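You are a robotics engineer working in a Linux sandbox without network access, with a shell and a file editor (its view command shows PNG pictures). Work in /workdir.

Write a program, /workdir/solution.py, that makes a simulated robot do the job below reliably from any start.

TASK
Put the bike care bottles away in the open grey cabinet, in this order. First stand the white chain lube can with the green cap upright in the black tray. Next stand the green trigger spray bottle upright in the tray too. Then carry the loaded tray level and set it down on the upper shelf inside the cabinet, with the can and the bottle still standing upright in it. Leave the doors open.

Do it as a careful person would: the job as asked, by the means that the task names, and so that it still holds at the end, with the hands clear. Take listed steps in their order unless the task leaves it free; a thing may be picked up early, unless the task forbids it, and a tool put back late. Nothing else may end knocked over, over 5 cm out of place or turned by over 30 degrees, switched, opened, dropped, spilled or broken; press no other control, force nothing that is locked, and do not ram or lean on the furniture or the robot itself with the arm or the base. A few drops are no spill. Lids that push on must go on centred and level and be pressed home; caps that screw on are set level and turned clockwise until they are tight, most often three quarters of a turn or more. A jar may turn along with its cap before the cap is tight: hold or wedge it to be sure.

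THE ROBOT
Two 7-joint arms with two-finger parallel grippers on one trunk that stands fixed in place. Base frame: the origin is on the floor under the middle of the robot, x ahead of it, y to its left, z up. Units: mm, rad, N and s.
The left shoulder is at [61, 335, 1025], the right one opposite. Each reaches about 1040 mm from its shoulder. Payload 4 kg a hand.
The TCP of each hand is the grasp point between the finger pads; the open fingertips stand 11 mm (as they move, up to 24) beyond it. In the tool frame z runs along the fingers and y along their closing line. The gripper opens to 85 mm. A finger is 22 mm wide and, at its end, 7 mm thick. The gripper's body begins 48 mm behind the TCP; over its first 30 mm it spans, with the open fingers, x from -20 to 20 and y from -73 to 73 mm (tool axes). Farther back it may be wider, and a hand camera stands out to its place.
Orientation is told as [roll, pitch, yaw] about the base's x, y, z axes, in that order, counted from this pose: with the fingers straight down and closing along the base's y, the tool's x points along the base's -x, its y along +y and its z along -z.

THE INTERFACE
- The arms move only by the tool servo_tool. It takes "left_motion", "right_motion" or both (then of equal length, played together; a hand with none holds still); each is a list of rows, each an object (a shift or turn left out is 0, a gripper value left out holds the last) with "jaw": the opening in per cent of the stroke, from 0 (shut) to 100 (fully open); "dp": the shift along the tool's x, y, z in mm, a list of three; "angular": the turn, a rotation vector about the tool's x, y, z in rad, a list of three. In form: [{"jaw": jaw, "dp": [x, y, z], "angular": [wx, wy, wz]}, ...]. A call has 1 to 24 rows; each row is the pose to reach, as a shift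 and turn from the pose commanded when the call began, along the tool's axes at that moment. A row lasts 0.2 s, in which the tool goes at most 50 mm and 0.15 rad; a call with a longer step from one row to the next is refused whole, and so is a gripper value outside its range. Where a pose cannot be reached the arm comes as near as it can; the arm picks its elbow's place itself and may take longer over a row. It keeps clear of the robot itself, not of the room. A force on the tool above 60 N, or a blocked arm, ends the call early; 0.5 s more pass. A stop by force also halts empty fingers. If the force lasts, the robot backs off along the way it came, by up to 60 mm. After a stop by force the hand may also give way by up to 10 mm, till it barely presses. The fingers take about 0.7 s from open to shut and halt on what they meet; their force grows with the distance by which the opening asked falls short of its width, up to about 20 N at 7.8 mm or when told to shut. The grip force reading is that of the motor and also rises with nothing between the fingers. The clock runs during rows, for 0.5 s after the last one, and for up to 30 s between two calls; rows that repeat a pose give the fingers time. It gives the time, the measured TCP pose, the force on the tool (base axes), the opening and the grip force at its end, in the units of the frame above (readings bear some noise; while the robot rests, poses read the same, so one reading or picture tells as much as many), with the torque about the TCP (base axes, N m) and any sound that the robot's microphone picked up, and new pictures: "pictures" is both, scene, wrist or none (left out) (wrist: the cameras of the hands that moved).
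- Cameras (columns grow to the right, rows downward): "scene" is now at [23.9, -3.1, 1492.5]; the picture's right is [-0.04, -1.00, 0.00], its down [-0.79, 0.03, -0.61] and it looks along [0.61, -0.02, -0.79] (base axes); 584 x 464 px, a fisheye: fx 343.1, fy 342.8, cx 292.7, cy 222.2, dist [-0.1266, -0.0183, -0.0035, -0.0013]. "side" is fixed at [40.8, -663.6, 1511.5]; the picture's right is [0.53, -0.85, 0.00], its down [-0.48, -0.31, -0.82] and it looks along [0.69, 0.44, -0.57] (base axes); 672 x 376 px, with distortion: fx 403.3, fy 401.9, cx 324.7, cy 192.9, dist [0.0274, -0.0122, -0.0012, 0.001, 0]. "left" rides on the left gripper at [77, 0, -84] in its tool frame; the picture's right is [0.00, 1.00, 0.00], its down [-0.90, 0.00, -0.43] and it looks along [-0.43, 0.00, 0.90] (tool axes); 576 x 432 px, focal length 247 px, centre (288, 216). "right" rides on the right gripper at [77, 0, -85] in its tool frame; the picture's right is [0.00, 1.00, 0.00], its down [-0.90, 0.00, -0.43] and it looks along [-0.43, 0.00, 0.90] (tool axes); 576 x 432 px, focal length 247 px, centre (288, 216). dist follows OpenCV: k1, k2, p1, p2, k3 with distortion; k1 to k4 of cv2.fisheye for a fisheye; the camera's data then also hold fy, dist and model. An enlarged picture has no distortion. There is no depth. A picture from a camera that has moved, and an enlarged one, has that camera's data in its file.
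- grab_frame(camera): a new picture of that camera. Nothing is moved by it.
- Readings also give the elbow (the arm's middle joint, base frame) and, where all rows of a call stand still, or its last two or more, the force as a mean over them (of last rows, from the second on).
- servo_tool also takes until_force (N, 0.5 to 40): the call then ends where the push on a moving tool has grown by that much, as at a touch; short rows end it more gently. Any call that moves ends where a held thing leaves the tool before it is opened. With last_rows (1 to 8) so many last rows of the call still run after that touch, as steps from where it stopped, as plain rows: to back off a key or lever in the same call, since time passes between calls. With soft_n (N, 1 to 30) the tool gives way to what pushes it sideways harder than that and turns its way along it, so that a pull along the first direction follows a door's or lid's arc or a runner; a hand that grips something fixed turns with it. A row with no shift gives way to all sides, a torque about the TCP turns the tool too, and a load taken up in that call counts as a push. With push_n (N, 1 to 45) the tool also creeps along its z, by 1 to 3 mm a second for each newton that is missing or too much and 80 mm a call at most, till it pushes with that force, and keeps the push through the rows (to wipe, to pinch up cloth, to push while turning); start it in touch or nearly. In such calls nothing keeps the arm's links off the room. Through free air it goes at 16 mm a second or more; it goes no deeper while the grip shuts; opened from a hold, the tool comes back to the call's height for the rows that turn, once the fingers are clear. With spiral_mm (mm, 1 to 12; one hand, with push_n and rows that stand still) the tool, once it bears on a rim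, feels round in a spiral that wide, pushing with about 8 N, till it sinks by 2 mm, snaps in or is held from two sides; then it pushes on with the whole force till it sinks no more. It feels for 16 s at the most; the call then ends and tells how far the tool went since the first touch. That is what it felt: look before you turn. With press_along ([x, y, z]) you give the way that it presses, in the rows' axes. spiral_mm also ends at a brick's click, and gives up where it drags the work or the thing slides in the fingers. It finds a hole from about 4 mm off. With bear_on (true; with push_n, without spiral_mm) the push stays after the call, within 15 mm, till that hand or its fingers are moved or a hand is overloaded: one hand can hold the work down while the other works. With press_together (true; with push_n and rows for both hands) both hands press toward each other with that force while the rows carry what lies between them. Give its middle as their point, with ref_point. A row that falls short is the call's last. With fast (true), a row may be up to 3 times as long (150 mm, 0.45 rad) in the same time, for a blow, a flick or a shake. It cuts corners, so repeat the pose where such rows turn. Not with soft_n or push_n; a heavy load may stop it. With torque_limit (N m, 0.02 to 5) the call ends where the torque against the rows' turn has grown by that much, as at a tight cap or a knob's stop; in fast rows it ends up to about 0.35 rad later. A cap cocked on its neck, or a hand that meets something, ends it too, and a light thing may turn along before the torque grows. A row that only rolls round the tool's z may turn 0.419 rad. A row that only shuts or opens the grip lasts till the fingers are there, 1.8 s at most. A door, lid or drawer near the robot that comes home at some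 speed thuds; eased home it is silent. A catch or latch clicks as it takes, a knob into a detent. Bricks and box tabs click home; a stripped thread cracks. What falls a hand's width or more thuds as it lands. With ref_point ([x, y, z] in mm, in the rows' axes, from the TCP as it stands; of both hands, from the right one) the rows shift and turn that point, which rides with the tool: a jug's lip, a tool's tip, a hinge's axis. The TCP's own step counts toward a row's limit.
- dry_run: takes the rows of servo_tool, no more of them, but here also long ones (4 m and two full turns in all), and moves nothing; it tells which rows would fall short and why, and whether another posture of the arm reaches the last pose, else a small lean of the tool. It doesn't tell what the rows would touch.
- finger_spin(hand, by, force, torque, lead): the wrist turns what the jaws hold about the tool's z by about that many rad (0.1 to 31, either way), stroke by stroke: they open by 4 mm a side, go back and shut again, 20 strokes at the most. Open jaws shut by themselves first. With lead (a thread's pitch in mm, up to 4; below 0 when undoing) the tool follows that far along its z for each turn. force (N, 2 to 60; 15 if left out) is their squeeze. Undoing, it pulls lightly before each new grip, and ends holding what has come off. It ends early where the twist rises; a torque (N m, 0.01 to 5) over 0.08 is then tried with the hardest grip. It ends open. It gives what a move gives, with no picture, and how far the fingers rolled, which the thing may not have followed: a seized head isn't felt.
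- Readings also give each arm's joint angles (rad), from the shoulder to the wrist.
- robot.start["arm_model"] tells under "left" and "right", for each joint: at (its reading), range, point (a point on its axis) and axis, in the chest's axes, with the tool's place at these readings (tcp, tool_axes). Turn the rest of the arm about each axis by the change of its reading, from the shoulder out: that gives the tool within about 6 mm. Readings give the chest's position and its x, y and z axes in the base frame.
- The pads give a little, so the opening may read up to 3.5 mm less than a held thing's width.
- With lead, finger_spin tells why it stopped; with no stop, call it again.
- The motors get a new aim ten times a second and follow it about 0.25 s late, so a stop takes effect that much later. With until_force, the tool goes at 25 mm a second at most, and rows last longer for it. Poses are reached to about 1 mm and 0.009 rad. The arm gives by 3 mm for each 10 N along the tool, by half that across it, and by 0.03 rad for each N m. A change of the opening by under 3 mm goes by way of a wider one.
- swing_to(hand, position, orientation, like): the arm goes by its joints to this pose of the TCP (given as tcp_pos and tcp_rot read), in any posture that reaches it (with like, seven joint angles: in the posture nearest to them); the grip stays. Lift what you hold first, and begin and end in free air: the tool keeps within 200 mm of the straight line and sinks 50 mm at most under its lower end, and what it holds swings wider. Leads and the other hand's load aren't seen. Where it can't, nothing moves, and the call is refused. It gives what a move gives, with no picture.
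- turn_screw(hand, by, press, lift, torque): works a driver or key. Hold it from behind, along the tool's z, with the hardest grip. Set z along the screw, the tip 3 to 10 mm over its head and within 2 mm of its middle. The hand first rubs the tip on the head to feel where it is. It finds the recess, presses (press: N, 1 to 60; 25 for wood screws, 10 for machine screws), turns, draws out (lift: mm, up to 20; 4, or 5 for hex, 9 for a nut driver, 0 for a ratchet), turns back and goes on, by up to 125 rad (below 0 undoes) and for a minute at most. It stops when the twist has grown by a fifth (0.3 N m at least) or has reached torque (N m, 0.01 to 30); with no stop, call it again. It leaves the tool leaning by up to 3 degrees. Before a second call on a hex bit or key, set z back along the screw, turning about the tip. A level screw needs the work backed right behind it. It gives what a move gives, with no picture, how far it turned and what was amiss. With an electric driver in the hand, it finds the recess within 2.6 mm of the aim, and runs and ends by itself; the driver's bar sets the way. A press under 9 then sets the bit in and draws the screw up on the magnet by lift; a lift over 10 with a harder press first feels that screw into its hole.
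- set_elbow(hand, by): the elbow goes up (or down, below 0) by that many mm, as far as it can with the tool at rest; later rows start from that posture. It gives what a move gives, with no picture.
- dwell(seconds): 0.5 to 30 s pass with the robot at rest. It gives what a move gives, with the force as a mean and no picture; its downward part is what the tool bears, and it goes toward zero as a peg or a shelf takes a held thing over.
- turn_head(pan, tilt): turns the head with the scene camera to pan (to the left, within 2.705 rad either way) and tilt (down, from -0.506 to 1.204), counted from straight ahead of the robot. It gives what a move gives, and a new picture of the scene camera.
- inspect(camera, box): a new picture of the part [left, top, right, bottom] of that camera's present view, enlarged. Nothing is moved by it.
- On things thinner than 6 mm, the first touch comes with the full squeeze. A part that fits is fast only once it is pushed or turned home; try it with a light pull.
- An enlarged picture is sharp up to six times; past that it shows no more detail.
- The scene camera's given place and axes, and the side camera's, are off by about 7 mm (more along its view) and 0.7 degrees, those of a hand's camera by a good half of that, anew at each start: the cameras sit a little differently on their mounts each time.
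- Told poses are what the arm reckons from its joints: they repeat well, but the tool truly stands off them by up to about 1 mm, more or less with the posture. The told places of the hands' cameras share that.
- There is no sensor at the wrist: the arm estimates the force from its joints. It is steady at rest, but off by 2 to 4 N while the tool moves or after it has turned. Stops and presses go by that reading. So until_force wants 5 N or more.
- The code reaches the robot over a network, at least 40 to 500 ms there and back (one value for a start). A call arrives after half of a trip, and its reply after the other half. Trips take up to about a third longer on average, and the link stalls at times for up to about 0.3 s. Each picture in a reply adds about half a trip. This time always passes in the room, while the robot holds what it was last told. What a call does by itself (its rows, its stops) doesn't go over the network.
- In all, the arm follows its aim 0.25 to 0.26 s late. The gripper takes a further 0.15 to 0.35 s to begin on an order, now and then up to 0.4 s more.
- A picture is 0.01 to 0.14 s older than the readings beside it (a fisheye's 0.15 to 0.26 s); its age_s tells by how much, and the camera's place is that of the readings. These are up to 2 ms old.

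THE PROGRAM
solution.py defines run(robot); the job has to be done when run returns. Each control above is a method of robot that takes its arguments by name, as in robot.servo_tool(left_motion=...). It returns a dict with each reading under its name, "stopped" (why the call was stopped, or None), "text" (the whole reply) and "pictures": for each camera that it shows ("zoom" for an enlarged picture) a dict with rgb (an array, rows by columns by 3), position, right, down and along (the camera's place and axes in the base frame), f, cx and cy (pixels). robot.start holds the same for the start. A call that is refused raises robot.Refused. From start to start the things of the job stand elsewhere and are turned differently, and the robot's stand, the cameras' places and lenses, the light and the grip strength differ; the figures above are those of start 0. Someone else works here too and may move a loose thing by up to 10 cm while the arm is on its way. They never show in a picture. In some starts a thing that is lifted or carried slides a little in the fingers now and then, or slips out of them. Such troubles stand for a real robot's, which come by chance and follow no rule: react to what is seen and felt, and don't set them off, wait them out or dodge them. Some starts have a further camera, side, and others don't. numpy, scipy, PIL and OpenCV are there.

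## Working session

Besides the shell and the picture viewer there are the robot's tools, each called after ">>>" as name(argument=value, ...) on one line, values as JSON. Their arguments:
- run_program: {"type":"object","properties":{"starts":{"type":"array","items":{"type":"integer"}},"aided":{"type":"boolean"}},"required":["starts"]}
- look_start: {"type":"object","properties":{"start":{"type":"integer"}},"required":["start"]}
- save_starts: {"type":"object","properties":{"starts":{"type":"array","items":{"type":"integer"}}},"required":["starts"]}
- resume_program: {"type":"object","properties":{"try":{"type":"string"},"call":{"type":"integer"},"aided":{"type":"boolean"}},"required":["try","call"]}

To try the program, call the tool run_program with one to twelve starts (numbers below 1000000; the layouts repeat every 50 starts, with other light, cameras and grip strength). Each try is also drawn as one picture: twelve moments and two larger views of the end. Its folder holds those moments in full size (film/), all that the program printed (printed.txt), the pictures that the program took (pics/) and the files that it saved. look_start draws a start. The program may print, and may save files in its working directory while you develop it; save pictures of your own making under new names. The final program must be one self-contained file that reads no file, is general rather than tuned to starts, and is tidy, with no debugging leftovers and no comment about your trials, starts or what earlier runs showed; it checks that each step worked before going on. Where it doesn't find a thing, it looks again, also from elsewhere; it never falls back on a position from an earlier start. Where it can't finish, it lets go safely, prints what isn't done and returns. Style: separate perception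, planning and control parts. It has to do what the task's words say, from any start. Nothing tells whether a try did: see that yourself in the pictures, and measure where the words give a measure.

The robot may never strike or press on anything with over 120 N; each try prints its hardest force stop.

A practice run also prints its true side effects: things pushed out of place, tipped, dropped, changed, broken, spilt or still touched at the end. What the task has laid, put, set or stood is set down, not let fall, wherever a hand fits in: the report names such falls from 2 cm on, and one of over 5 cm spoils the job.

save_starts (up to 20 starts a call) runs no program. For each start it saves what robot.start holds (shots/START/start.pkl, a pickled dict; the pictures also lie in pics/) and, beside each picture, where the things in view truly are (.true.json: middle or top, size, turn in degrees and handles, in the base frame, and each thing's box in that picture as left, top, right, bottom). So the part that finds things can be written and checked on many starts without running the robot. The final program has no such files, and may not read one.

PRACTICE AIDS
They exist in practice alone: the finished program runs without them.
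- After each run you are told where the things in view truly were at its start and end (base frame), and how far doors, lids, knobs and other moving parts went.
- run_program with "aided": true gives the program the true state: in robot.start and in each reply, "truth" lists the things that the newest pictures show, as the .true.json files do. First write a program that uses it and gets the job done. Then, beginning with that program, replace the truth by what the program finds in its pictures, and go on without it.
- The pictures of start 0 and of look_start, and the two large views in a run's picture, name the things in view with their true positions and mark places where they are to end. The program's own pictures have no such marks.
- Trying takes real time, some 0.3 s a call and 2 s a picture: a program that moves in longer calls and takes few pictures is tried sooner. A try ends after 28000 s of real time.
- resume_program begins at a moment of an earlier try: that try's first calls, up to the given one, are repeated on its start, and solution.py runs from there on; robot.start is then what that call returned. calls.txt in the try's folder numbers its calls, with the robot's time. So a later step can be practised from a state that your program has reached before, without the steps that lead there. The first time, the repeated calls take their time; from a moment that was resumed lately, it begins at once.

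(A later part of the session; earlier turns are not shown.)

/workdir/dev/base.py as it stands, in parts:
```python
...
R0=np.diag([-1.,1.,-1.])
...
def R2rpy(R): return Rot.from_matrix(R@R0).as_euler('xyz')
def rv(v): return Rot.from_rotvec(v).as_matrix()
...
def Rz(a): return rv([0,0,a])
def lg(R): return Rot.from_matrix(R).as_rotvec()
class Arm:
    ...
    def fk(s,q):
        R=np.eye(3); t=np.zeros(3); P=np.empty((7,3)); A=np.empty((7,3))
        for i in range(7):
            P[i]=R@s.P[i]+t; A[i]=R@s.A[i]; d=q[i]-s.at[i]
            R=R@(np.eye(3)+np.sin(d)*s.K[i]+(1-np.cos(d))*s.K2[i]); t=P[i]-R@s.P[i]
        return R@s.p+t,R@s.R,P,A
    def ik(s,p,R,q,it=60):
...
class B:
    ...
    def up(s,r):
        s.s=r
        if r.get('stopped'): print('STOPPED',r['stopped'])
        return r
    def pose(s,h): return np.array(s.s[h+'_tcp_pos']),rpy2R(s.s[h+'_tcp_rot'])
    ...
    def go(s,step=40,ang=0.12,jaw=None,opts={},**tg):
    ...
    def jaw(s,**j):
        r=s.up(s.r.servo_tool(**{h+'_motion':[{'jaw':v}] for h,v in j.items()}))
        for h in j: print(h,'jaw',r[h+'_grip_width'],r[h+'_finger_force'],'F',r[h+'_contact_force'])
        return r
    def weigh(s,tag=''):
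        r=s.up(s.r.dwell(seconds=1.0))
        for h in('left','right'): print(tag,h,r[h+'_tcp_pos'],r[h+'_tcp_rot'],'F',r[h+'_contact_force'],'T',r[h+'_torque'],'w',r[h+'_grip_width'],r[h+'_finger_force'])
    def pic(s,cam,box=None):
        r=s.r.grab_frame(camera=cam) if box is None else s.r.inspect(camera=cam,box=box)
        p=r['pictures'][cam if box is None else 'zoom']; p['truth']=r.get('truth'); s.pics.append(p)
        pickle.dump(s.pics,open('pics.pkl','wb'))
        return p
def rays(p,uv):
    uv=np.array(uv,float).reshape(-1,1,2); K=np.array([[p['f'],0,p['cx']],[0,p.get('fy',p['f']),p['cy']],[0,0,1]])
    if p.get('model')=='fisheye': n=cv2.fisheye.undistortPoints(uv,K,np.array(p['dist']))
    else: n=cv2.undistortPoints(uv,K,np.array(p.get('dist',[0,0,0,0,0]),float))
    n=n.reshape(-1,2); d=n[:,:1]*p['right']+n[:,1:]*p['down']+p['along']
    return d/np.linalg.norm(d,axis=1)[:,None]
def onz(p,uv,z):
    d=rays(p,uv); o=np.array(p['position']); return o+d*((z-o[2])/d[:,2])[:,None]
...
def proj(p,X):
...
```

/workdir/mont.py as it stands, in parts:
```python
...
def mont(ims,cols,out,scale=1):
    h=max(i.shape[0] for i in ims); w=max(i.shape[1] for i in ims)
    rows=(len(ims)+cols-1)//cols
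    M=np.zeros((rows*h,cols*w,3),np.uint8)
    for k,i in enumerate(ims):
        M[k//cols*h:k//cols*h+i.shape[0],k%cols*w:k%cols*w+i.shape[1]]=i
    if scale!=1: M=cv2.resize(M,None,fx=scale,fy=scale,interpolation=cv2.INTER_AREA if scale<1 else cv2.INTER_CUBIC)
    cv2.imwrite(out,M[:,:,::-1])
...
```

```bash
cd /workdir; ls runs/004_start0 runs/004_start0/pics; cat runs/004_start0/calls.txt; head -5 runs/004_start0/printed.txt | cut -c1-400; python3 -c "
import pickle; from mont import mont
P=pickle.load(open('runs/004_start0/pics.pkl','rb'))
print([p['rgb'].shape for p in P])
mont([p['rgb'] for p in P],3,'v/a.png')"
```

```text
runs/004_start0:
calls.txt
film
film.png
pics
pics.pkl
printed.txt
solution.py

runs/004_start0/pics:
000_left.json
000_left.png
000_right.json
000_right.png
000_scene.json
000_scene.png
000_side.json
000_side.png
002_scene.json
002_scene.png
003_zoom.json
003_zoom.png
004_zoom.json
004_zoom.png
005_zoom.json
005_zoom.png
006_scene.json
006_scene.png
009_right.json
009_right.png
010_zoom.json
010_zoom.png
013_right.json
013_right.png
1 3.9 s servo_tool
2 5.1 s turn_head
3 5.2 s inspect
4 5.2 s inspect
5 5.3 s inspect
6 6.7 s turn_head
7 8.9 s servo_tool
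8 11.3 s servo_tool
9 11.4 s grab_frame
10 11.5 s inspect
11 13.3 s servo_tool
12 13.3 s grab_frame
13 13.4 s dry_run
[{'name': 'chain lube can', 'centre': [851.0, -21.0, 981.0], 'size': [66.0, 66.0, 162.0], 'yaw': -170.0, 'tilt': 0, 'foot_top_z': [900.0, 1061.0]}, {'name': 'gear tray', 'top': [637.0, -148.0, 903.0], 'size': [146.0, 176.0], 'yaw': 110.0}, {'name': 'bike cleaner bottle', 'centre': [875.0, -400.0, 1012.0], 'size': [99.0, 52.0, 225.0], 'yaw': -172.0, 'tilt': 0, 'foot_top_z': [900.0, 1125.0]}, {'name
left at [ 349.9  520.8 1200. ] err 0.8 q [-1.379  0.187 -1.005  1.244  0.157  1.791  3.06 ] el [66.0, 402.9, 1439.0] F [1.3, 0.1, 1.1] T [-0.18, 0.15, 0.2] w 85.1 0.1 t 3.9
right at [ 299.7 -560.2 1200. ] err 0.4 q [ 1.335 -0.595  1.162  1.332  0.6    1.997  2.672] el [15.1, -557.1, 1376.0] F [-1.4, 0.6, -2.8] T [-0.23, 0.04, -0.01] w 85.1 0.1 t 3.9
t: 5.1
left_tcp_pos: [349.6, 520.1, 1200.3]
[(464, 584, 3), (584, 584, 3), (584, 584, 3), (584, 584, 3), (464, 584, 3), (432, 576, 3), (432, 576, 3), (432, 576, 3)]
```

View /workdir/v/a.png

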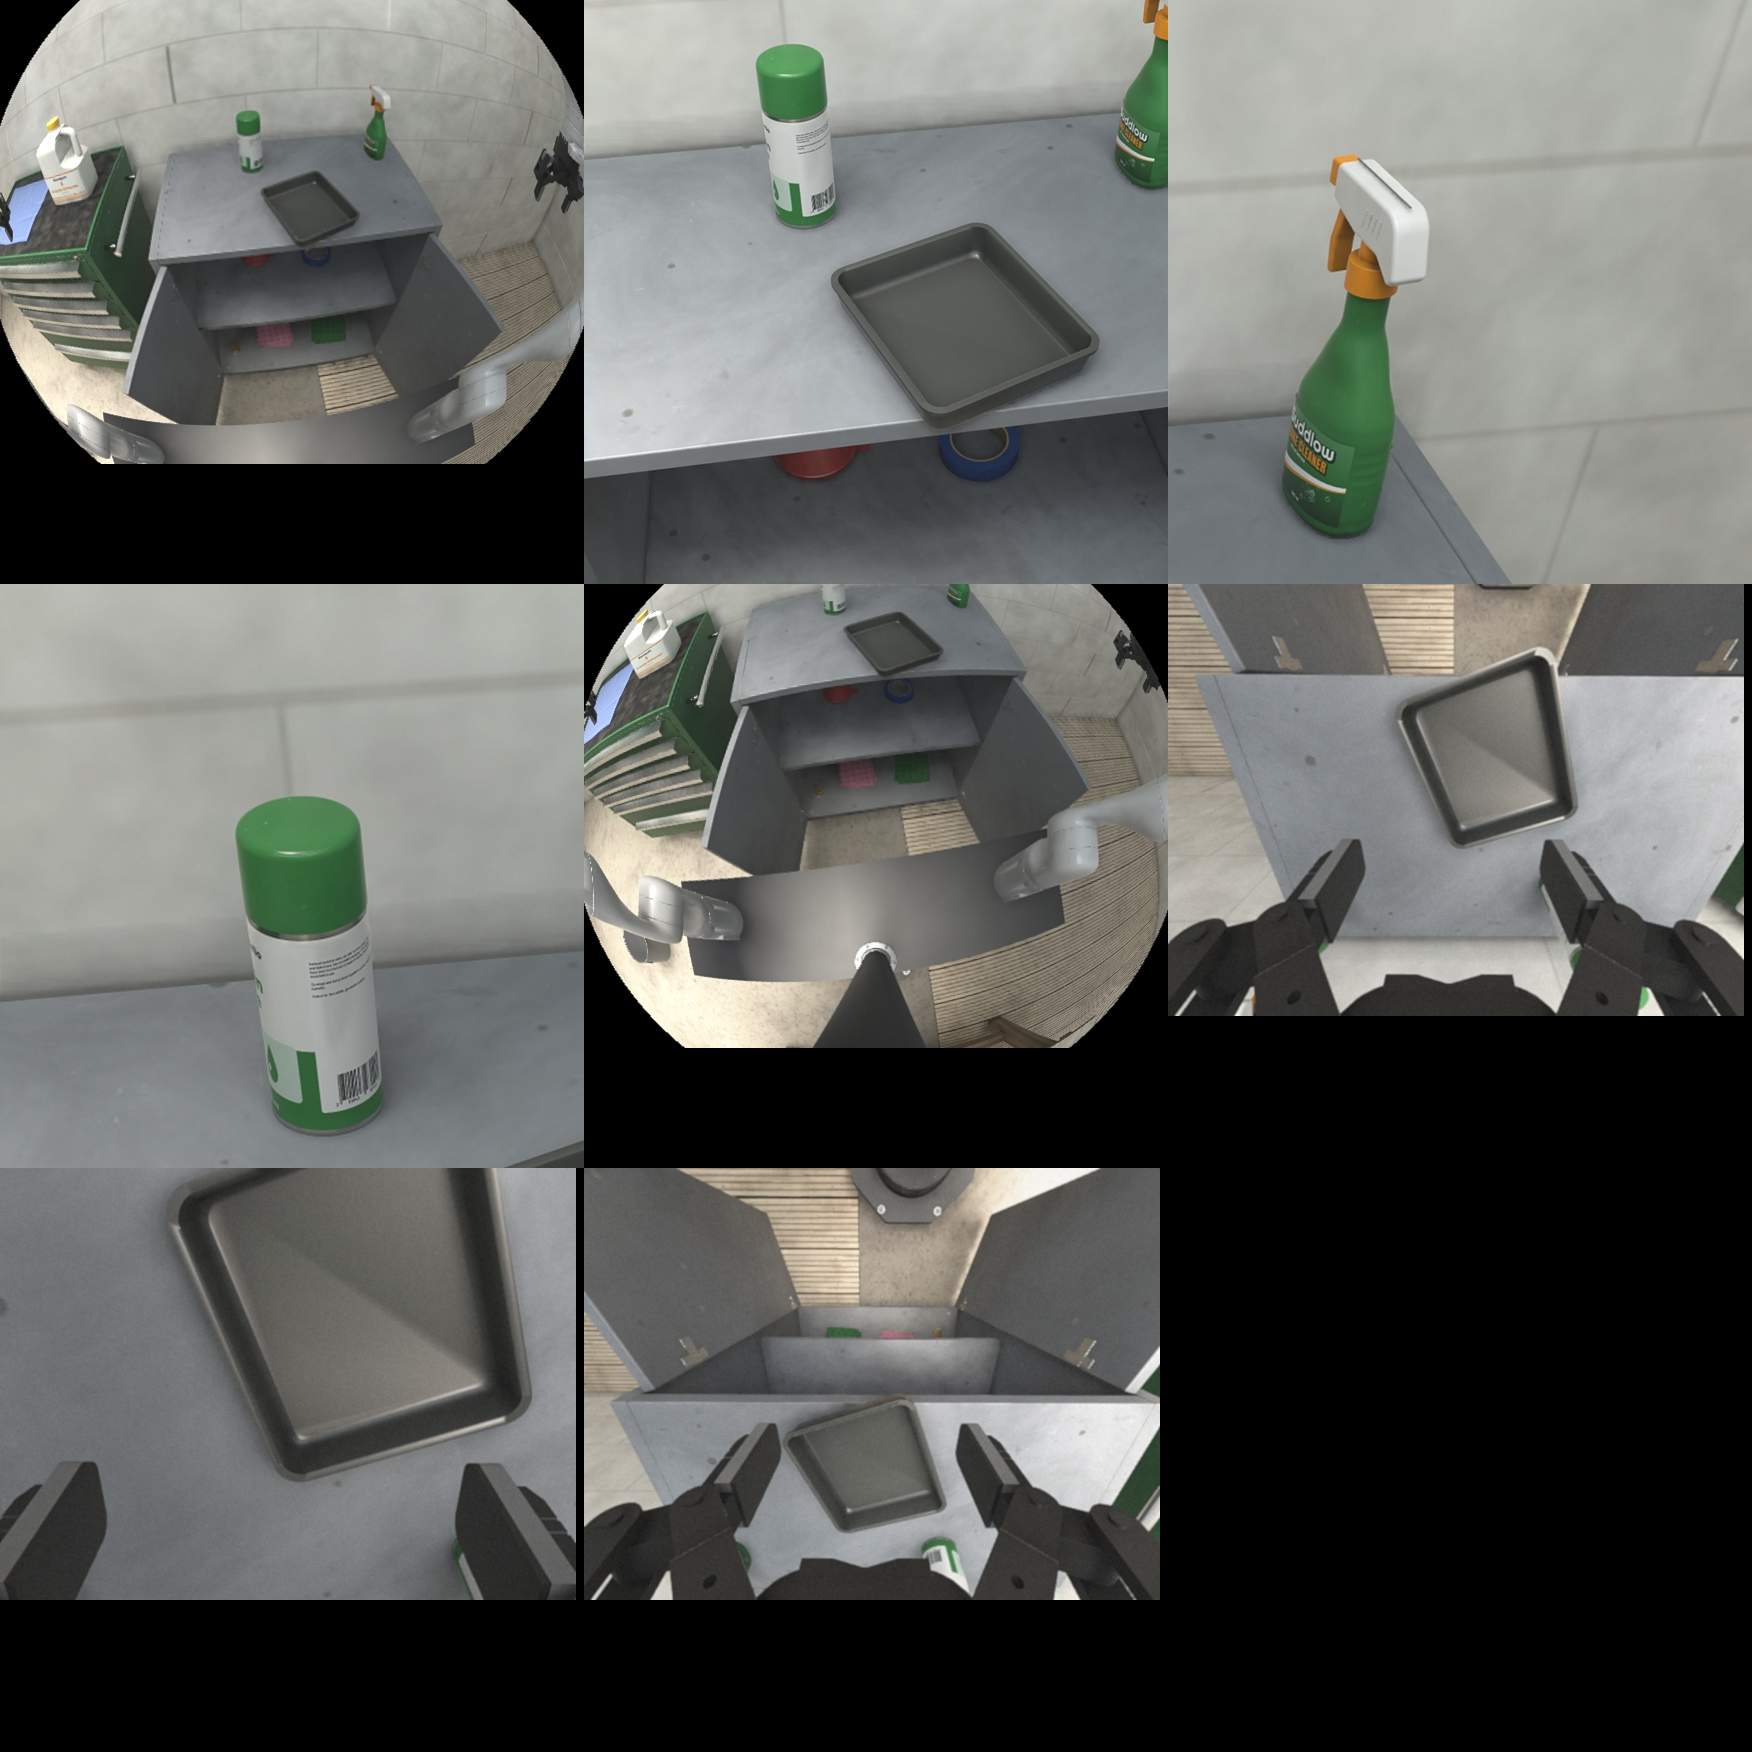

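```bash
cd /workdir; cat > /tmp/m.py <<'E'
import sys; sys.path.insert(0,'dev')
from base import *
P=pickle.load(open('runs/004_start0/pics.pkl','rb'))
print({k:v for k,v in P[1].items() if k not in('rgb','truth')})
print({k:v for k,v in P[0].items() if k not in('rgb','truth')})
print('top',onz(P[0],[(150,257),(440,226),(170,153),(385,133)],900))
print('doors',onz(P[0],[(128,395),(503,330),(165,268),(432,234)],880))
print('shelf',onz(P[0],[(198,328),(396,302)],482))
print('plate',onz(P[4],[(682-584,882-584),(695-584,973-584),(1063-584,922-584),(1040-584,830-584)],740))
print('wrist top',onz(P[5],[(1197-1168,674-584),(1700-1168,676-584),(1300-1168,937-584)],900))
print('wrist top',onz(P[7],[(613-584,1402-1168),(1150-584,1402-1168)],900))
print('wrist shelf',onz(P[7],[(763-584,1338-1168),(999-584,1338-1168)],482))
print('tape, funnel',onz(P[1],[(979-584,478),(940-584,450),(1019-584,450),(812-584,478),(775-584,455),(856-584,455)],482))
print('rim',onz(P[6],[(168,1210-1168),(276,1465-1168),(300,1481-1168),(515,1427-1168),(531,1400-1168),(497,1175-1168)],934))
im=cv2.resize(P[6]['rgb'][:330,140:560],None,fx=2.5,fy=2.5,interpolation=cv2.INTER_CUBIC)
cv2.imwrite('v/a.png',im[:,:,::-1])
E
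python3 /tmp/m.py
```

```text
{'position': array([  29.4,  -12.9, 1501.9]), 'right': array([-0.15 , -0.989,  0.   ]), 'down': array([-0.709,  0.107, -0.697]), 'along': array([ 0.69 , -0.105, -0.717]), 'f': 915.4, 'cx': 332.3, 'cy': 360.1, 'age_s': 0.19}
{'position': array([  29.4,  -12.9, 1501.9]), 'right': array([-0.15 , -0.989,  0.   ]), 'down': array([-0.709,  0.107, -0.697]), 'along': array([ 0.69 , -0.104, -0.717]), 'f': 343.1, 'cx': 292.7, 'cy': 222.2, 'fy': 342.8, 'dist': array([-0.127, -0.018, -0.004, -0.001]), 'model': 'fisheye', 'age_s': 0.167}
top [[ 543.859  258.855  900.   ]
 [ 535.876 -485.36   900.   ]
 [ 994.532  261.33   900.   ]
 [1002.036 -496.392  900.   ]]
doors [[ 187.507  305.945  880.   ]
 [ 193.661 -549.638  880.   ]
 [ 521.99   222.066  880.   ]
 [ 529.111 -462.283  880.   ]]
shelf [[ 561.382  232.71   482.   ]
 [ 560.206 -467.797  482.   ]]
plate [[ 153.323  472.254  740.   ]
 [ -94.389  470.507  740.   ]
 [ -91.983 -464.785  740.   ]
 [ 159.878 -446.943  740.   ]]
wrist top [[ 537.922 -490.201  900.   ]
 [ 538.616   84.72   900.   ]
 [ 991.564 -496.16   900.   ]]
wrist top [[ 537.314 -489.695  900.   ]
 [ 536.762  219.478  900.   ]]
wrist shelf [[ 565.202 -462.817  482.   ]
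 [ 564.339  220.169  482.   ]]
tape, funnel [[ 772.923 -213.318  482.   ]
 [ 829.572 -168.316  482.   ]
 [ 812.768 -279.148  482.   ]
 [ 807.505   14.774  482.   ]
 [ 855.632   63.559  482.   ]
 [ 838.486  -49.53   482.   ]]
rim [[ 575.911 -260.266  934.   ]
 [ 742.477 -203.082  934.   ]
 [ 755.973 -186.374  934.   ]
 [ 711.978  -44.375  934.   ]
 [ 691.789  -38.112  934.   ]
 [ 558.026  -84.963  934.   ]]
```

```bash
cd /workdir; cat > /tmp/m.py <<'E'
import sys; sys.path.insert(0,'dev')
from base import *
st=pickle.load(open('shots/0/start.pkl','rb'))
def sim(a,q,p1,R1,n=60):
    p0,Rr,_,_=a.fk(q)
    for k in range(1,n+1):
        q2=a.ik(p0+(np.array(p1)-p0)*k/n,Rr@rv(lg(Rr.T@R1)*k/n),q)
        if q2 is None: print('fail',k); break
        q=q2
    return q
a=Arm(st,'right'); l=Arm(st,'left')
q=np.array(st['right_joint angles'])
print(sim(a,q,[300,-560,1200],Rz(-.5)@R0),'[ 1.335 -0.595  1.162  1.332  0.6    1.997  2.672]')
print(sim(l,np.array(st['left_joint angles']),[350,520,1200],Rz(.5)@R0),'[-1.379  0.187 -1.005  1.244  0.157  1.791  3.06 ]')
q=np.array([ 1.335,-0.595,1.162,1.332,0.6,1.997,2.672]); print(a.fk(q)[0],a.fk(q)[2])
print(sim(a,q,[450,-300,1200],R0),'[ 2.354 -0.496  1.587  1.161  0.536  1.927  2.578]')
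q=np.array([3.065,-0.904,1.717,0.55,1.073,2.053,2.595]);print(a.fk(q)[0])
print(sim(a,q,[450,-148,1100],R0),'[ 2.735 -0.695  1.525  1.388  0.712  1.737  2.063]')
for A in(l,a):
    p,R,P,X=A.fk(np.zeros(7)); print(p,'\n',R,'\n',np.c_[P,X])
E
python3 /tmp/m.py
```

```text
[ 1.332 -0.589  1.17   1.33   0.595  1.992  2.68 ] [ 1.335 -0.595  1.162  1.332  0.6    1.997  2.672]
fail 46
[-0.371  0.038 -0.096  1.386  0.004  1.717  3.043] [-1.379  0.187 -1.005  1.244  0.157  1.791  3.06 ]
[ 299.204 -559.601 1199.793] [[  59.768 -330.124  896.3  ]
 [  64.929 -331.398 1024.7  ]
 [  43.561 -447.518 1198.922]
 [  14.659 -556.821 1376.414]
 [ 203.152 -557.119 1465.67 ]
 [ 299.671 -559.694 1509.293]
 [ 299.427 -559.534 1341.893]]
[ 2.345 -0.5    1.575  1.161  0.536  1.926  2.576] [ 2.354 -0.496  1.587  1.161  0.536  1.927  2.578]
[ 620.601 -195.371 1132.259]
[ 2.747 -0.722  1.494  1.379  0.736  1.765  2.037] [ 2.735 -0.695  1.525  1.388  0.712  1.737  2.063]
[  60.029  328.65  2069.319] 
 [[-1. -0. -0.]
 [ 0. -1.  0.]
 [-0.  0.  1.]] 
 [[  60.032  329.876  896.3      0.       0.      -1.   ]
 [  60.085  335.212 1024.7      0.       1.       0.   ]
 [  60.062  341.646 1235.073   -0.       0.       1.   ]
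 [  60.092  335.255 1445.455    0.       1.       0.   ]
 [  60.068  328.884 1653.849   -0.       0.       1.   ]
 [  60.024  328.708 1759.819    0.       1.      -0.   ]
 [  60.069  328.571 1927.319   -0.       0.       1.   ]]
[  59.831 -328.608 2069.32 ] 
 [[-1.    -0.001  0.   ]
 [ 0.001 -1.     0.   ]
 [ 0.     0.     1.   ]] 
 [[  59.768 -330.124  896.3      0.       0.       1.   ]
 [  59.735 -335.44  1024.7      0.       1.       0.   ]
 [  59.75  -341.837 1235.064   -0.       0.      -1.   ]
 [  59.775 -335.455 1445.409    0.       1.      -0.   ]
 [  59.726 -329.11  1653.87    -0.       0.      -1.   ]
 [  59.795 -328.868 1759.82     0.       1.       0.   ]
 [  59.841 -328.687 1927.22    -0.      -0.      -1.   ]]
```

```bash
cd /workdir/dev && cat >> base.py <<'E'
def tool(az,el):
    z=np.array([np.cos(el)*np.cos(az),np.cos(el)*np.sin(az),-np.sin(el)]); x=np.array([np.sin(el)*np.cos(az),np.sin(el)*np.sin(az),np.cos(el)])
    return np.c_[x,np.cross(z,x),z]
def bestq(a,p,R,near=None,n=40):
    rng=np.random.default_rng(0); best=None
    for i in range(n):
        q=a.ik(np.array(p,float),R,rng.uniform(a.rng[:,0],a.rng[:,1])*0.7)
        if q is None: continue
        P=a.fk(q)[2]; m=np.minimum(q-a.rng[:,0],a.rng[:,1]-q).min()
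        sc=min(m,0.4)*3+min(P[3,2],1300)/500-(0.15*np.abs(q-near).sum() if near is not None else 0)
        if best is None or sc>best[0]: best=(sc,q)
    return best[1]
def swing(b,h,p,R,q=None):
    if q is None: q=bestq(b.arm[h],p,R,b.q(h))
    r=b.up(b.r.swing_to(hand=h,position=list(map(float,p)),orientation=R2rpy(R).tolist(),like=list(map(float,q))))
    print('swing',h,b.pose(h)[0],b.q(h),'want',q,'t',r['t'])
def zoom(b,cam,X,half):
    p=b.r.grab_frame(camera=cam)['pictures'][cam] if cam!='scene' else b.scene
    u,v=proj(p,X)[0]
    return b.pic(cam,[int(u-half),int(v-half),int(u+half),int(v+half)])
E
cat > e2.py <<'E'
def run(robot):
    b=B(robot)
    b.go(left=([350,520,1200],R0))
    b.scene=robot.turn_head(pan=-0.15,tilt=0.6)['pictures']['scene']
    # hand seen square-on from the head
    c=np.array(b.scene['position']); al=np.array(b.scene['along']); rt=np.array(b.scene['right']); dn=np.array(b.scene['down'])
    p=c+al*520-rt*130
    z=-rt; 
    for i,x in enumerate((-dn,-al)):
        x=x-z*(x@z); x/=np.linalg.norm(x); R=np.c_[x,np.cross(z,x),z/np.linalg.norm(z)]; R=Rot.from_matrix(R).as_matrix()
        if i==0: swing(b,'right',p,R)
        else: b.go(right=(p,R))
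        q=zoom(b,'scene',p-z*140,125); q['tcp']=b.pose('right')
    b.jaw(right=10)
    q=zoom(b,'scene',p-z*70,70); q['tcp']=b.pose('right')
    b.jaw(right=100)
    # bottle
    bc=np.array([875,-400,0.])
    R=tool(np.radians(8),0.25)
    swing(b,'right',bc+[0,0,1040]-R[:,2]*200,R)
    q=zoom(b,'right',bc+[0,0,1012],110)
    for zz in (990,1015,1030,1042,1055,1070):
        b.go(right=(bc+[0,0,zz]-R[:,2]*100,R))
        b.go(right=(bc+[0,0,zz]-R[:,2]*8,R))
        b.jaw(right=0); b.jaw(right=100)
        b.go(right=(bc+[0,0,zz]-R[:,2]*100,R))
    b.go(right=(bc+[0,0,990]-R[:,2]*100,R))
    b.go(right=(bc+[0,0,990]-R[:,2]*12,R)); b.weigh('pre')
    b.jaw(right=0)
    b.go(right=(bc+[0,0,1030]-R[:,2]*12,R)); b.weigh('bottle')
    zoom(b,'scene',bc+[0,0,1040],55)
    b.go(right=(bc+[0,0,990]-R[:,2]*12,R)); b.weigh('down')
    b.jaw(right=100);  b.weigh('open')
    b.go(right=(bc+[0,0,1040]-R[:,2]*200,R))
    cc=np.array([851,-21,0.]); R=tool(0.4,0.25)
    b.go(right=(cc+[0,0,1060]-R[:,2]*150,R))
    b.go(right=(cc+[0,0,1000]-R[:,2]*90,R))
    b.go(right=(cc+[0,0,995]-R[:,2]*3,R)); b.weigh('pre')
    b.jaw(right=0)
    b.go(right=(cc+[0,0,1040]-R[:,2]*3,R)); b.weigh('can')
    b.go(right=(cc+[0,0,995]-R[:,2]*3,R)); b.jaw(right=100); b.weigh('open')
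    b.go(right=(cc+[0,0,1060]-R[:,2]*150,R))
    tc=np.array([637,-148,0.]); a=np.radians(20); u=np.array([np.cos(a),np.sin(a),0]); v=np.array([-np.sin(a),np.cos(a),0])
    R=tool(a,np.pi/2); g=tc-v*80
    b.go(right=(g+[0,0,1050],R),jaw=40)
    for zz in (948,935,925):
        b.go(right=(g+[0,0,zz+5],R),jaw=40); b.weigh('pre')
        b.jaw(right=0); b.weigh('shut%d'%zz)
        if zz<930:
            b.go(right=(g+[0,0,zz+60],R)); b.weigh('tray')
            zoom(b,'scene',g+[0,0,980],50)
            print([t for t in b.pics[-1]['truth'] if 'tray' in t['name']])
            b.go(right=(g+[0,0,zz+5],R))
        b.jaw(right=40)
    b.go(right=(g+[0,0,1050],R),jaw=40); b.pic('right')
E
cat base.py e2.py > ../solution.py
```

```text
(no output)
```

>>> run_program(starts=[0], aided=true)

```text
start 0: the program ran to its end; ended at 128 s after 87 calls; force stops 0; side effects: none; picture: runs/005_start0/film.png
truly, at the start (base frame, mm): chain lube can middle [851.0, -21.0, 981.0], turned -170.0 degrees; gear tray top [637.0, -148.0, 903.0], turned 110.0 degrees; bike cleaner bottle middle [875.0, -400.0, 1012.0], turned -172.0 degrees; gear tray middle [637.0, -148.0, 917.0], turned 110.0 degrees; top garage cabinet shelf top [777.0, -120.0, 482.0], turned -90.0 degrees; lid middle [851.0, -21.0, 1053.0], turned -170.0 degrees
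truly, at the end (base frame, mm): chain lube can middle [852.0, -23.0, 981.0], turned -169.0 degrees; gear tray top [637.0, -147.0, 903.0], turned 109.0 degrees; bike cleaner bottle middle [875.0, -400.0, 1012.0], turned -171.0 degrees; gear tray middle [637.0, -147.0, 917.0], turned 109.0 degrees; top garage cabinet shelf top [777.0, -120.0, 482.0], turned -90.0 degrees; lid middle [852.0, -23.0, 1053.0], turned -169.0 degrees; lid middle [790.0, 550.0, 1220.0], turned -90.0 degrees
truly, parts that move: bike cleaner bottle trigger turns from 0 (shut) to 20 (open) degrees: -0 at the start, -0 to -0 on the way, -0 at the end
0.007, -0.002, -2.789] F [-3.2, 0.7, -3.9] T [-0.28, -0.08, -0.21] w 4.5 16.8
right jaw 33.9 0.1 F [-4.8, 0.2, -4.6]
right at [ 663.2 -223.   940.1] err 1.2 q [ 0.581  0.972  1.098  0.997 -0.826  1.559  0.616] el [357.9, -145.1, 1257.0] F [-4.8, 0.9, -4.8] T [-0.29, -0.35, -0.18] w 33.9 0.1 t 110.7
pre left [350.5, 519.7, 1200.3] [0.0, 0.0, 0.0] F [1.0, -0.7, -0.1] T [-0.03, 0.38, 0.13] w 85.1 0.1
pre right [663.3, -223.2, 940.4] [0.002, 0.002, -2.791] F [-5.1, 0.4, -4.9] T [-0.26, -0.29, -0.08] w 33.9 0.0
right jaw 5.8 18.5 F [-5.1, 1.2, -4.8]
shut935 left [350.5, 519.6, 1200.3] [0.0, 0.0, 0.0] F [0.8, -0.8, -0.5] T [0.01, 0.27, 0.23] w 85.1 0.1
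shut935 right [663.5, -223.1, 940.9] [-0.005, 0.002, -2.79] F [-4.8, 1.0, -4.5] T [-0.05, -0.16, -0.18] w 5.8 18.0
right jaw 33.9 0.0 F [-3.1, 1.2, -5.5]
right at [ 664.4 -223.3  930.1] err 0.2 q [ 0.578  0.984  1.089  1.004 -0.829  1.545  0.618] el [360.8, -144.1, 1253.1] F [-3.8, 0.3, -4.8] T [-0.26, -0.26, 0.12] w 33.9 0.0 t 117.3
pre left [350.5, 519.6, 1200.3] [0.0, 0.0, 0.0] F [-0.3, -0.1, -0.3] T [-0.07, 0.02, 0.06] w 85.1 0.1
pre right [664.5, -223.4, 929.8] [0.002, -0.001, -2.791] F [-3.7, 1.0, -4.9] T [-0.27, -0.26, 0.03] w 33.9 0.0
right jaw 6.4 18.6 F [-3.1, -0.3, -3.4]
shut925 left [350.5, 519.6, 1200.3] [0.0, 0.0, 0.0] F [-0.4, -0.6, -0.2] T [0.13, -0.04, -0.03] w 85.1 0.1
shut925 right [664.3, -223.3, 930.8] [-0.014, -0.002, -2.791] F [-3.2, 0.0, -3.5] T [0.3, -0.01, 0.11] w 6.1 18.8
right at [ 664.1 -223.2  983.6] err 1.4 q [ 0.565  0.942  1.131  0.901 -0.815  1.656  0.578] el [355.0, -152.9, 1267.9] F [-4.3, 0.4, -7.7] T [-0.32, -0.27, -0.06] w 3.8 16.4 t 122.8
tray left [350.6, 519.6, 1200.3] [0.0, 0.0, 0.0] F [1.2, -1.5, -0.5] T [0.22, 0.4, 0.15] w 85.1 0.0
tray right [664.1, -222.9, 984.0] [0.014, 0.005, -2.791] F [-4.5, 0.0, -7.1] T [-0.26, -0.28, -0.22] w 3.8 16.3
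[{'name': 'gear tray', 'top': [637.0, -150.0, 946.0], 'size': [146.0, 176.0], 'yaw': 110.0}, {'name': 'gear tray', 'centre': [636.0, -148.0, 960.0], 'size': [170.0, 200.0, 34.0], 'yaw': 110.0, 'tilt': 8, 'foot_top_z': [931.0, 989.0]}]
right at [ 664.2 -223.1  931.5] err 1.5 q [ 0.565  0.981  1.082  1.002 -0.84   1.553  0.614] el [362.9, -148.0, 1254.0] F [-4.3, 2.0, -1.0] T [-0.09, -0.19, -0.19] w 6.1 18.6 t 125.4
right jaw 33.9 0.0 F [-3.9, 0.3, -5.3]
right at [ 664.8 -221.2 1049.1] err 2.2 q [ 0.482  0.911  1.105  0.656 -0.798  1.838  0.473] el [362.0, -182.0, 1278.0] F [-3.6, 1.6, -6.9] T [-0.31, -0.12, -0.05] w 33.9 0.0 t 128.4
```

```bash
cd /workdir; grep -v "^[a-z0-9]* left\|right at" runs/005_start0/printed.txt | cut -c1-170 | head -42; python3 -c "
import pickle; from mont import mont
P=pickle.load(open('runs/005_start0/pics.pkl','rb'))
print([p['rgb'].shape for p in P])
mont([p['rgb'] for p in P[:6]],3,'v/a.png')"
```

```text
left at [ 350.5  519.7 1200.3] err 0.7 q [-1.494  0.56  -1.794  1.237  0.597  1.969  3.06 ] el [64.1, 547.9, 1385.1] F [0.5, 2.2, 1.8] T [-0.48, 0.37, 0.23] w 85.1 0.0 t 
swing right [ 481.6   49.9 1225.1] [ 0.639  0.361  0.588  1.932 -1.866  1.506  1.62 ] want [ 0.666  0.367  0.625  1.934 -1.874  1.522  1.618] t 13.0
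right jaw 9.0 0.1 F [-1.6, 0.1, -1.0]
right jaw 85.1 0.1 F [-1.4, 0.2, -1.0]
swing right [ 682.8 -427.4 1089.3] [ 0.436  0.688  1.262  2.117 -2.267  1.319  2.138] want [ 0.439  0.68   1.257  2.114 -2.26   1.305  2.139] t 24.0
right jaw 49.6 19.9 F [-5.1, 0.8, -4.9]
right jaw 85.1 0.0 F [-5.0, 0.9, -5.0]
right jaw 40.6 19.7 F [-4.0, 0.0, -2.8]
right jaw 85.1 0.0 F [-3.7, 0.0, -2.8]
right jaw 34.6 19.8 F [-2.6, 1.4, -3.6]
right jaw 85.1 0.1 F [-3.2, 0.8, -4.3]
right jaw 29.1 19.9 F [-3.1, 0.1, -3.8]
right jaw 85.1 0.0 F [-2.7, -0.1, -4.0]
right jaw 32.3 20.2 F [-2.8, -0.3, -3.7]
right jaw 85.1 0.1 F [-2.7, 0.8, -3.6]
right jaw 32.3 19.9 F [-3.1, -0.1, -3.8]
right jaw 85.1 0.1 F [-2.7, -0.6, -3.6]
pre right [863.5, -401.2, 992.7] [0.003, 1.323, -2.997] F [-4.8, -0.5, -3.2] T [0.14, -0.08, -0.24] w 85.1 0.0
right jaw 49.9 19.3 F [-4.7, 0.2, -3.1]
bottle right [863.9, -401.1, 1033.1] [0.002, 1.318, -3.002] F [-3.3, 0.1, -8.6] T [0.06, -0.1, -0.27] w 49.9 19.8
down right [863.6, -401.8, 993.7] [0.002, 1.318, -3.002] F [-3.5, -0.5, -8.3] T [0.12, -0.04, -0.15] w 49.9 20.4
right jaw 85.1 0.1 F [-4.5, 0.2, -1.5]
open right [863.5, -401.6, 992.8] [0.002, 1.318, -3.002] F [-4.3, 0.2, -1.6] T [0.2, 0.07, -0.25] w 85.1 0.1
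pre right [848.0, -22.1, 995.2] [-0.007, 1.319, -2.747] F [-4.2, 0.7, -3.4] T [0.14, -0.06, -0.43] w 85.1 0.1
right jaw 65.3 20.3 F [-4.3, 0.9, -4.2]
can right [848.5, -21.3, 1040.7] [-0.01, 1.32, -2.752] F [-3.7, 1.0, -8.0] T [0.25, -0.34, -0.41] w 65.3 19.7
right jaw 85.1 0.1 F [-3.4, 1.3, -4.4]
open right [848.5, -22.8, 995.8] [0.03, 1.318, -2.712] F [-3.1, 1.0, -4.4] T [0.29, -0.18, -0.47] w 85.1 0.0
pre right [663.6, -223.1, 952.7] [0.0, -0.003, -2.789] F [-3.6, 0.9, -5.6] T [-0.3, -0.2, -0.01] w 33.6 0.0
right jaw 4.5 16.4 F [-3.4, 0.4, -4.3]
shut948 right [663.5, -222.7, 952.8] [-0.007, -0.002, -2.789] F [-3.2, 0.7, -3.9] T [-0.28, -0.08, -0.21] w 4.5 16.8
right jaw 33.9 0.1 F [-4.8, 0.2, -4.6]
pre right [663.3, -223.2, 940.4] [0.002, 0.002, -2.791] F [-5.1, 0.4, -4.9] T [-0.26, -0.29, -0.08] w 33.9 0.0
right jaw 5.8 18.5 F [-5.1, 1.2, -4.8]
shut935 right [663.5, -223.1, 940.9] [-0.005, 0.002, -2.79] F [-4.8, 1.0, -4.5] T [-0.05, -0.16, -0.18] w 5.8 18.0
right jaw 33.9 0.0 F [-3.1, 1.2, -5.5]
pre right [664.5, -223.4, 929.8] [0.002, -0.001, -2.791] F [-3.7, 1.0, -4.9] T [-0.27, -0.26, 0.03] w 33.9 0.0
right jaw 6.4 18.6 F [-3.1, -0.3, -3.4]
shut925 right [664.3, -223.3, 930.8] [-0.014, -0.002, -2.791] F [-3.2, 0.0, -3.5] T [0.3, -0.01, 0.11] w 6.1 18.8
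tray right [664.1, -222.9, 984.0] [0.014, 0.005, -2.791] F [-4.5, 0.0, -7.1] T [-0.26, -0.28, -0.22] w 3.8 16.3
[{'name': 'gear tray', 'top': [637.0, -150.0, 946.0], 'size': [146.0, 176.0], 'yaw': 110.0}, {'name': 'gear tray', 'centre': [636.0, -148.0, 960.0], 'size': [170.0, 200.0
right jaw 33.9 0.0 F [-3.9, 0.3, -5.3]
[(584, 584, 3), (584, 584, 3), (584, 584, 3), (432, 576, 3), (584, 584, 3), (584, 584, 3), (432, 576, 3)]
```

View /workdir/v/a.png

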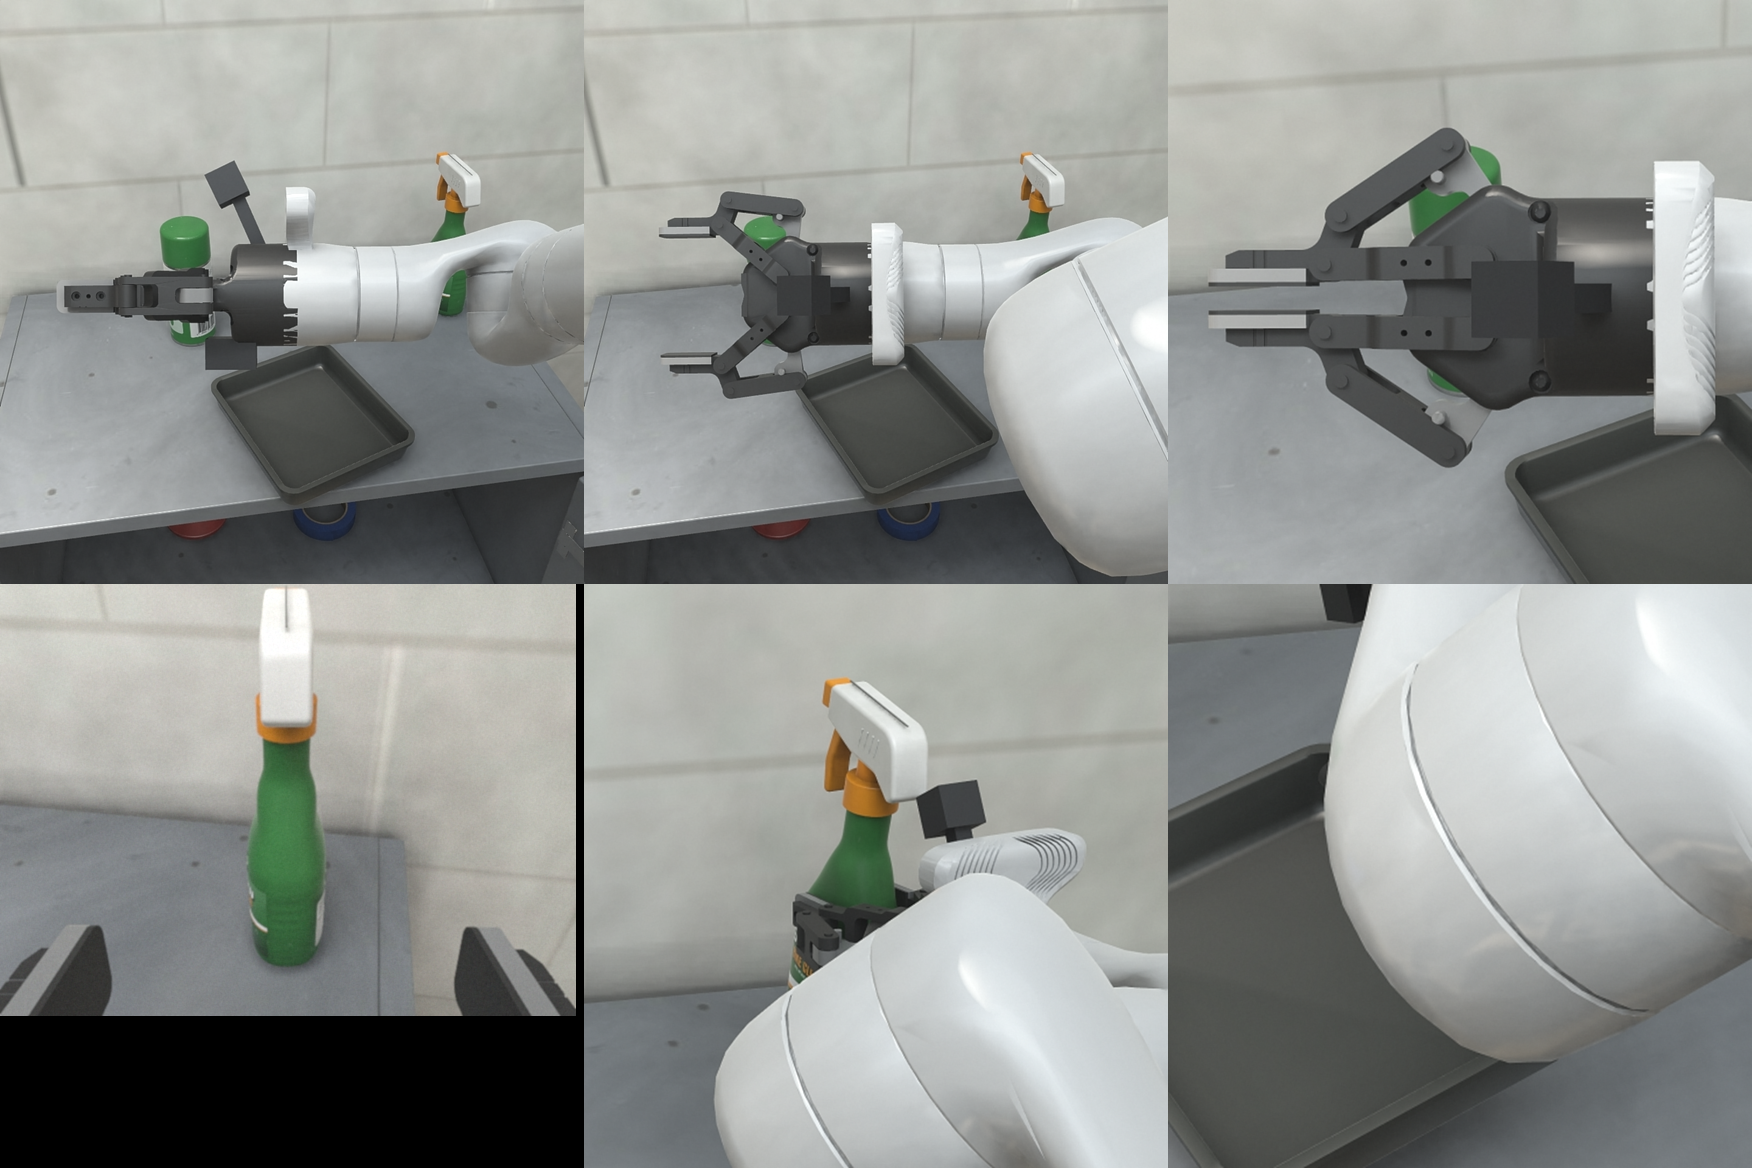

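```bash
cd /workdir; cat > /tmp/m.py <<'E'
import sys; sys.path.insert(0,'dev')
from base import *
P=pickle.load(open('runs/005_start0/pics.pkl','rb'))
def tl(p,uv,ax,off=0):
    t,R=p['tcp']; d=rays(p,uv)@R; o=R.T@(p['position']-t)
    return (o+d*((off-o[ax])/d[:,ax])[:,None]).round()
print('side: tip,camcube x4, stalk base, bar top l/r, under box x4, base top, base front, wrist top,bot, j6')
print(tl(P[0],[(58,297),(205,174),(235,161),(249,193),(219,207),(258,243),(286,189),(315,189),(206,340),(206,369),(256,369),(240,244),(231,255),(380,246),(380,342),(510,221),(495,290)],1))
print('top open'); print(tl(P[1],np.array([(660,233),(660,363),(727,192),(803,201),(727,398),(803,388),(742,295),(668,218)])-[584,0],0))
print(tl(P[1],np.array([(872,224),(872,364),(903,230)])-[584,0],0,65), tl(P[1],np.array([(778,276),(778,315)])-[584,0],0,95))
print('top 9mm'); print(tl(P[2],np.array([(1209,283),(1209,315),(1227,251),(1227,345),(1310,248),(1327,212),(1446,128),(1465,140),(1497,186),(1560,199),(1405,298),(1327,385),(1448,467)])-[1168,0],0))
E
python3 /tmp/m.py
```

```text
side: tip,camcube x4, stalk base, bar top l/r, under box x4, base top, base front, wrist top,bot, j6
[[  -3.    0.   33.]
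 [  90.    0.  -78.]
 [  99.    0. -100.]
 [  75.    0. -111.]
 [  65.    0.  -88.]
 [  37.    0. -118.]
 [  78.    0. -139.]
 [  78.    0. -161.]
 [ -36.    0.  -78.]
 [ -58.    0.  -78.]
 [ -58.    0. -116.]
 [  37.    0. -104.]
 [  28.    0.  -97.]
 [  35.    0. -210.]
 [ -37.    0. -210.]
 [  54.    0. -308.]
 [   2.    0. -296.]]
top open
[[  0.  45.  20.]
 [  0. -53.  20.]
 [  0.  76. -31.]
 [  0.  69. -88.]
 [  0. -79. -30.]
 [  0. -72. -87.]
 [  0.  -2. -42.]
 [  0.  56.  14.]]
[[  65.   45. -138.]
 [  65.  -47. -138.]
 [  65.   41. -159.]] [[ 95.  11. -80.]
 [ 95. -13. -80.]]
top 9mm
[[   0.    4.   34.]
 [   0.   -9.   34.]
 [   0.   16.   27.]
 [   0.  -21.   27.]
 [   0.   17.   -5.]
 [   0.   31.  -12.]
 [   0.   64.  -58.]
 [   0.   59.  -66.]
 [   0.   42.  -78.]
 [   0.   36. -103.]
 [   0.   -2.  -42.]
 [   0.  -36.  -12.]
 [   0.  -68.  -59.]]
```

```bash
cd /workdir/dev && cat > e3.py <<'E'
def run(robot):
    b=B(robot)
    b.go(left=([350,520,1200],R0))
    b.scene=robot.turn_head(pan=-0.15,tilt=0.8)['pictures']['scene']
    bc=np.array([844,-325,1012.]); az=np.radians(5)
    R=tool(az,-0.44); cam=bc-np.array([np.cos(az),np.sin(az),0])*300
    R=tool(az,-0.2); cam[2]+=40
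    swing(b,'right',cam-R@[77,0,-85],R)
    zoom(b,'right',bc,105)
    R=tool(0,0.1)
    b.go(right=([470,-200,1000],R))
    R=tool(0.3,0.5)
    b.go(right=([470,-100,900],R))
    b.go(right=([520,-100,720],tool(0.3,0.3)))
    b.pic('right')
    b.go(right=([520,-100,680],tool(0.0,-0.1)))
    b.pic('right')
    b.go(right=([470,-100,900],R))
    b.go(right=([470,-500,1150],tool(0,0.7)))
    for pan in (0.7,-0.9):
        b.pics.append(robot.turn_head(pan=pan,tilt=0.7)['pictures']['scene'])
    b.pic('left')
E
cat base.py e3.py > ../solution.py
```

```text
(no output)
```

>>> run_program(starts=[22], aided=true)

```text
start 22: the program crashed; ended at 4 s after 3 calls; force stops 0; side effects: none; picture: runs/006_start22/film.png
truly, at the start (base frame, mm): chain lube can middle [652.0, 70.0, 981.0], turned 180.0 degrees; gear tray top [645.0, -112.0, 903.0], turned -78.0 degrees; bike cleaner bottle middle [844.0, -325.0, 1012.0], turned -85.0 degrees; gear tray middle [645.0, -112.0, 917.0], turned -78.0 degrees; top garage cabinet shelf top [777.0, -120.0, 482.0], turned -90.0 degrees; grease remover jug middle [790.0, 550.0, 1094.0], turned -90.0 degrees; lid middle [790.0, 550.0, 1220.0], turned -90.0 degrees; top tool cabinet drawer middle [662.0, 750.0, 872.0], slid to 0.0 (shut 0.0, open 375.0); lid middle [652.0, 70.0, 1053.0], turned 180.0 degrees; second tool cabinet drawer middle [662.0, 750.0, 779.0], slid to 0.0 (shut 0.0, open 375.0); microfibre cloth middle [760.0, 879.0, 963.0], its own corners [[929.0, 1044.0, 963.0], [605.0, 1046.0, 964.0], [597.0, 723.0, 963.0], [920.0, 721.0, 965.0]], 100% lying open
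truly, at the end (base frame, mm): chain lube can middle [652.0, 70.0, 981.0], turned 180.0 degrees; gear tray top [645.0, -112.0, 903.0], turned -78.0 degrees; bike cleaner bottle middle [844.0, -325.0, 1012.0], turned -85.0 degrees; gear tray middle [645.0, -112.0, 917.0], turned -78.0 degrees; top garage cabinet shelf top [777.0, -120.0, 482.0], turned -90.0 degrees; lid middle [652.0, 70.0, 1053.0], turned 180.0 degrees; lid middle [790.0, 550.0, 1220.0], turned -90.0 degrees
truly, parts that move: top tool cabinet drawer slides from 0 (shut) to 375 (open) mm: 0 at the start, 0 to 0 on the way, 0 at the end; second tool cabinet drawer slides from 0 (shut) to 375 (open) mm: 0 at the start, 0 to 0 on the way, 0 at the end
left at [ 349.3  519.6 1199.8] err 0.8 q [-0.162  0.086  0.483  1.283 -0.04   1.78  -2.505] el [96.9, 341.8, 1443.9] F [-0.3, 1.0, 0.8] T [-0.18, -0.08, -0.03] w 85.2 0.1 t 1.7
Traceback (most recent call last):
  File "solution.py", line 122, in run
    swing(b,'right',cam-R@[77,0,-85],R)
    ~~~~~^^^^^^^^^^^^^^^^^^^^^^^^^^^^^^
  File "solution.py", line 109, in swing
    r=b.up(b.r.swing_to(hand=h,position=list(map(float,p)),orientation=R2rpy(R).tolist(),like=list(map(float,q))))
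           ~~~~~~~~~~~~^^^^^^^^^^^^^^^^^^^^^^^^^^^^^^^^^^^^^^^^^^^^^^^^^^^^^^^^^^^^^^^^^^^^^^^^^^^^^^^^^^^^^^^^^^
Refused: it found no way there; nothing moved
```

```bash
cd /workdir; D=$(ls -d runs/*start22|tail -1); python3 -c "
import pickle; from mont import mont
P=pickle.load(open('$D/pics.pkl','rb'))
mont([p['rgb'] for p in P[:6]],3,'v/a.png')"
```

```text
Traceback (most recent call last):
  File "<string>", line 3, in <module>
    P=pickle.load(open('runs/006_start22/pics.pkl','rb'))
                  ~~~~^^^^^^^^^^^^^^^^^^^^^^^^^^^^^^^^^^
FileNotFoundError: [Errno 2] No such file or directory: 'runs/006_start22/pics.pkl'
```

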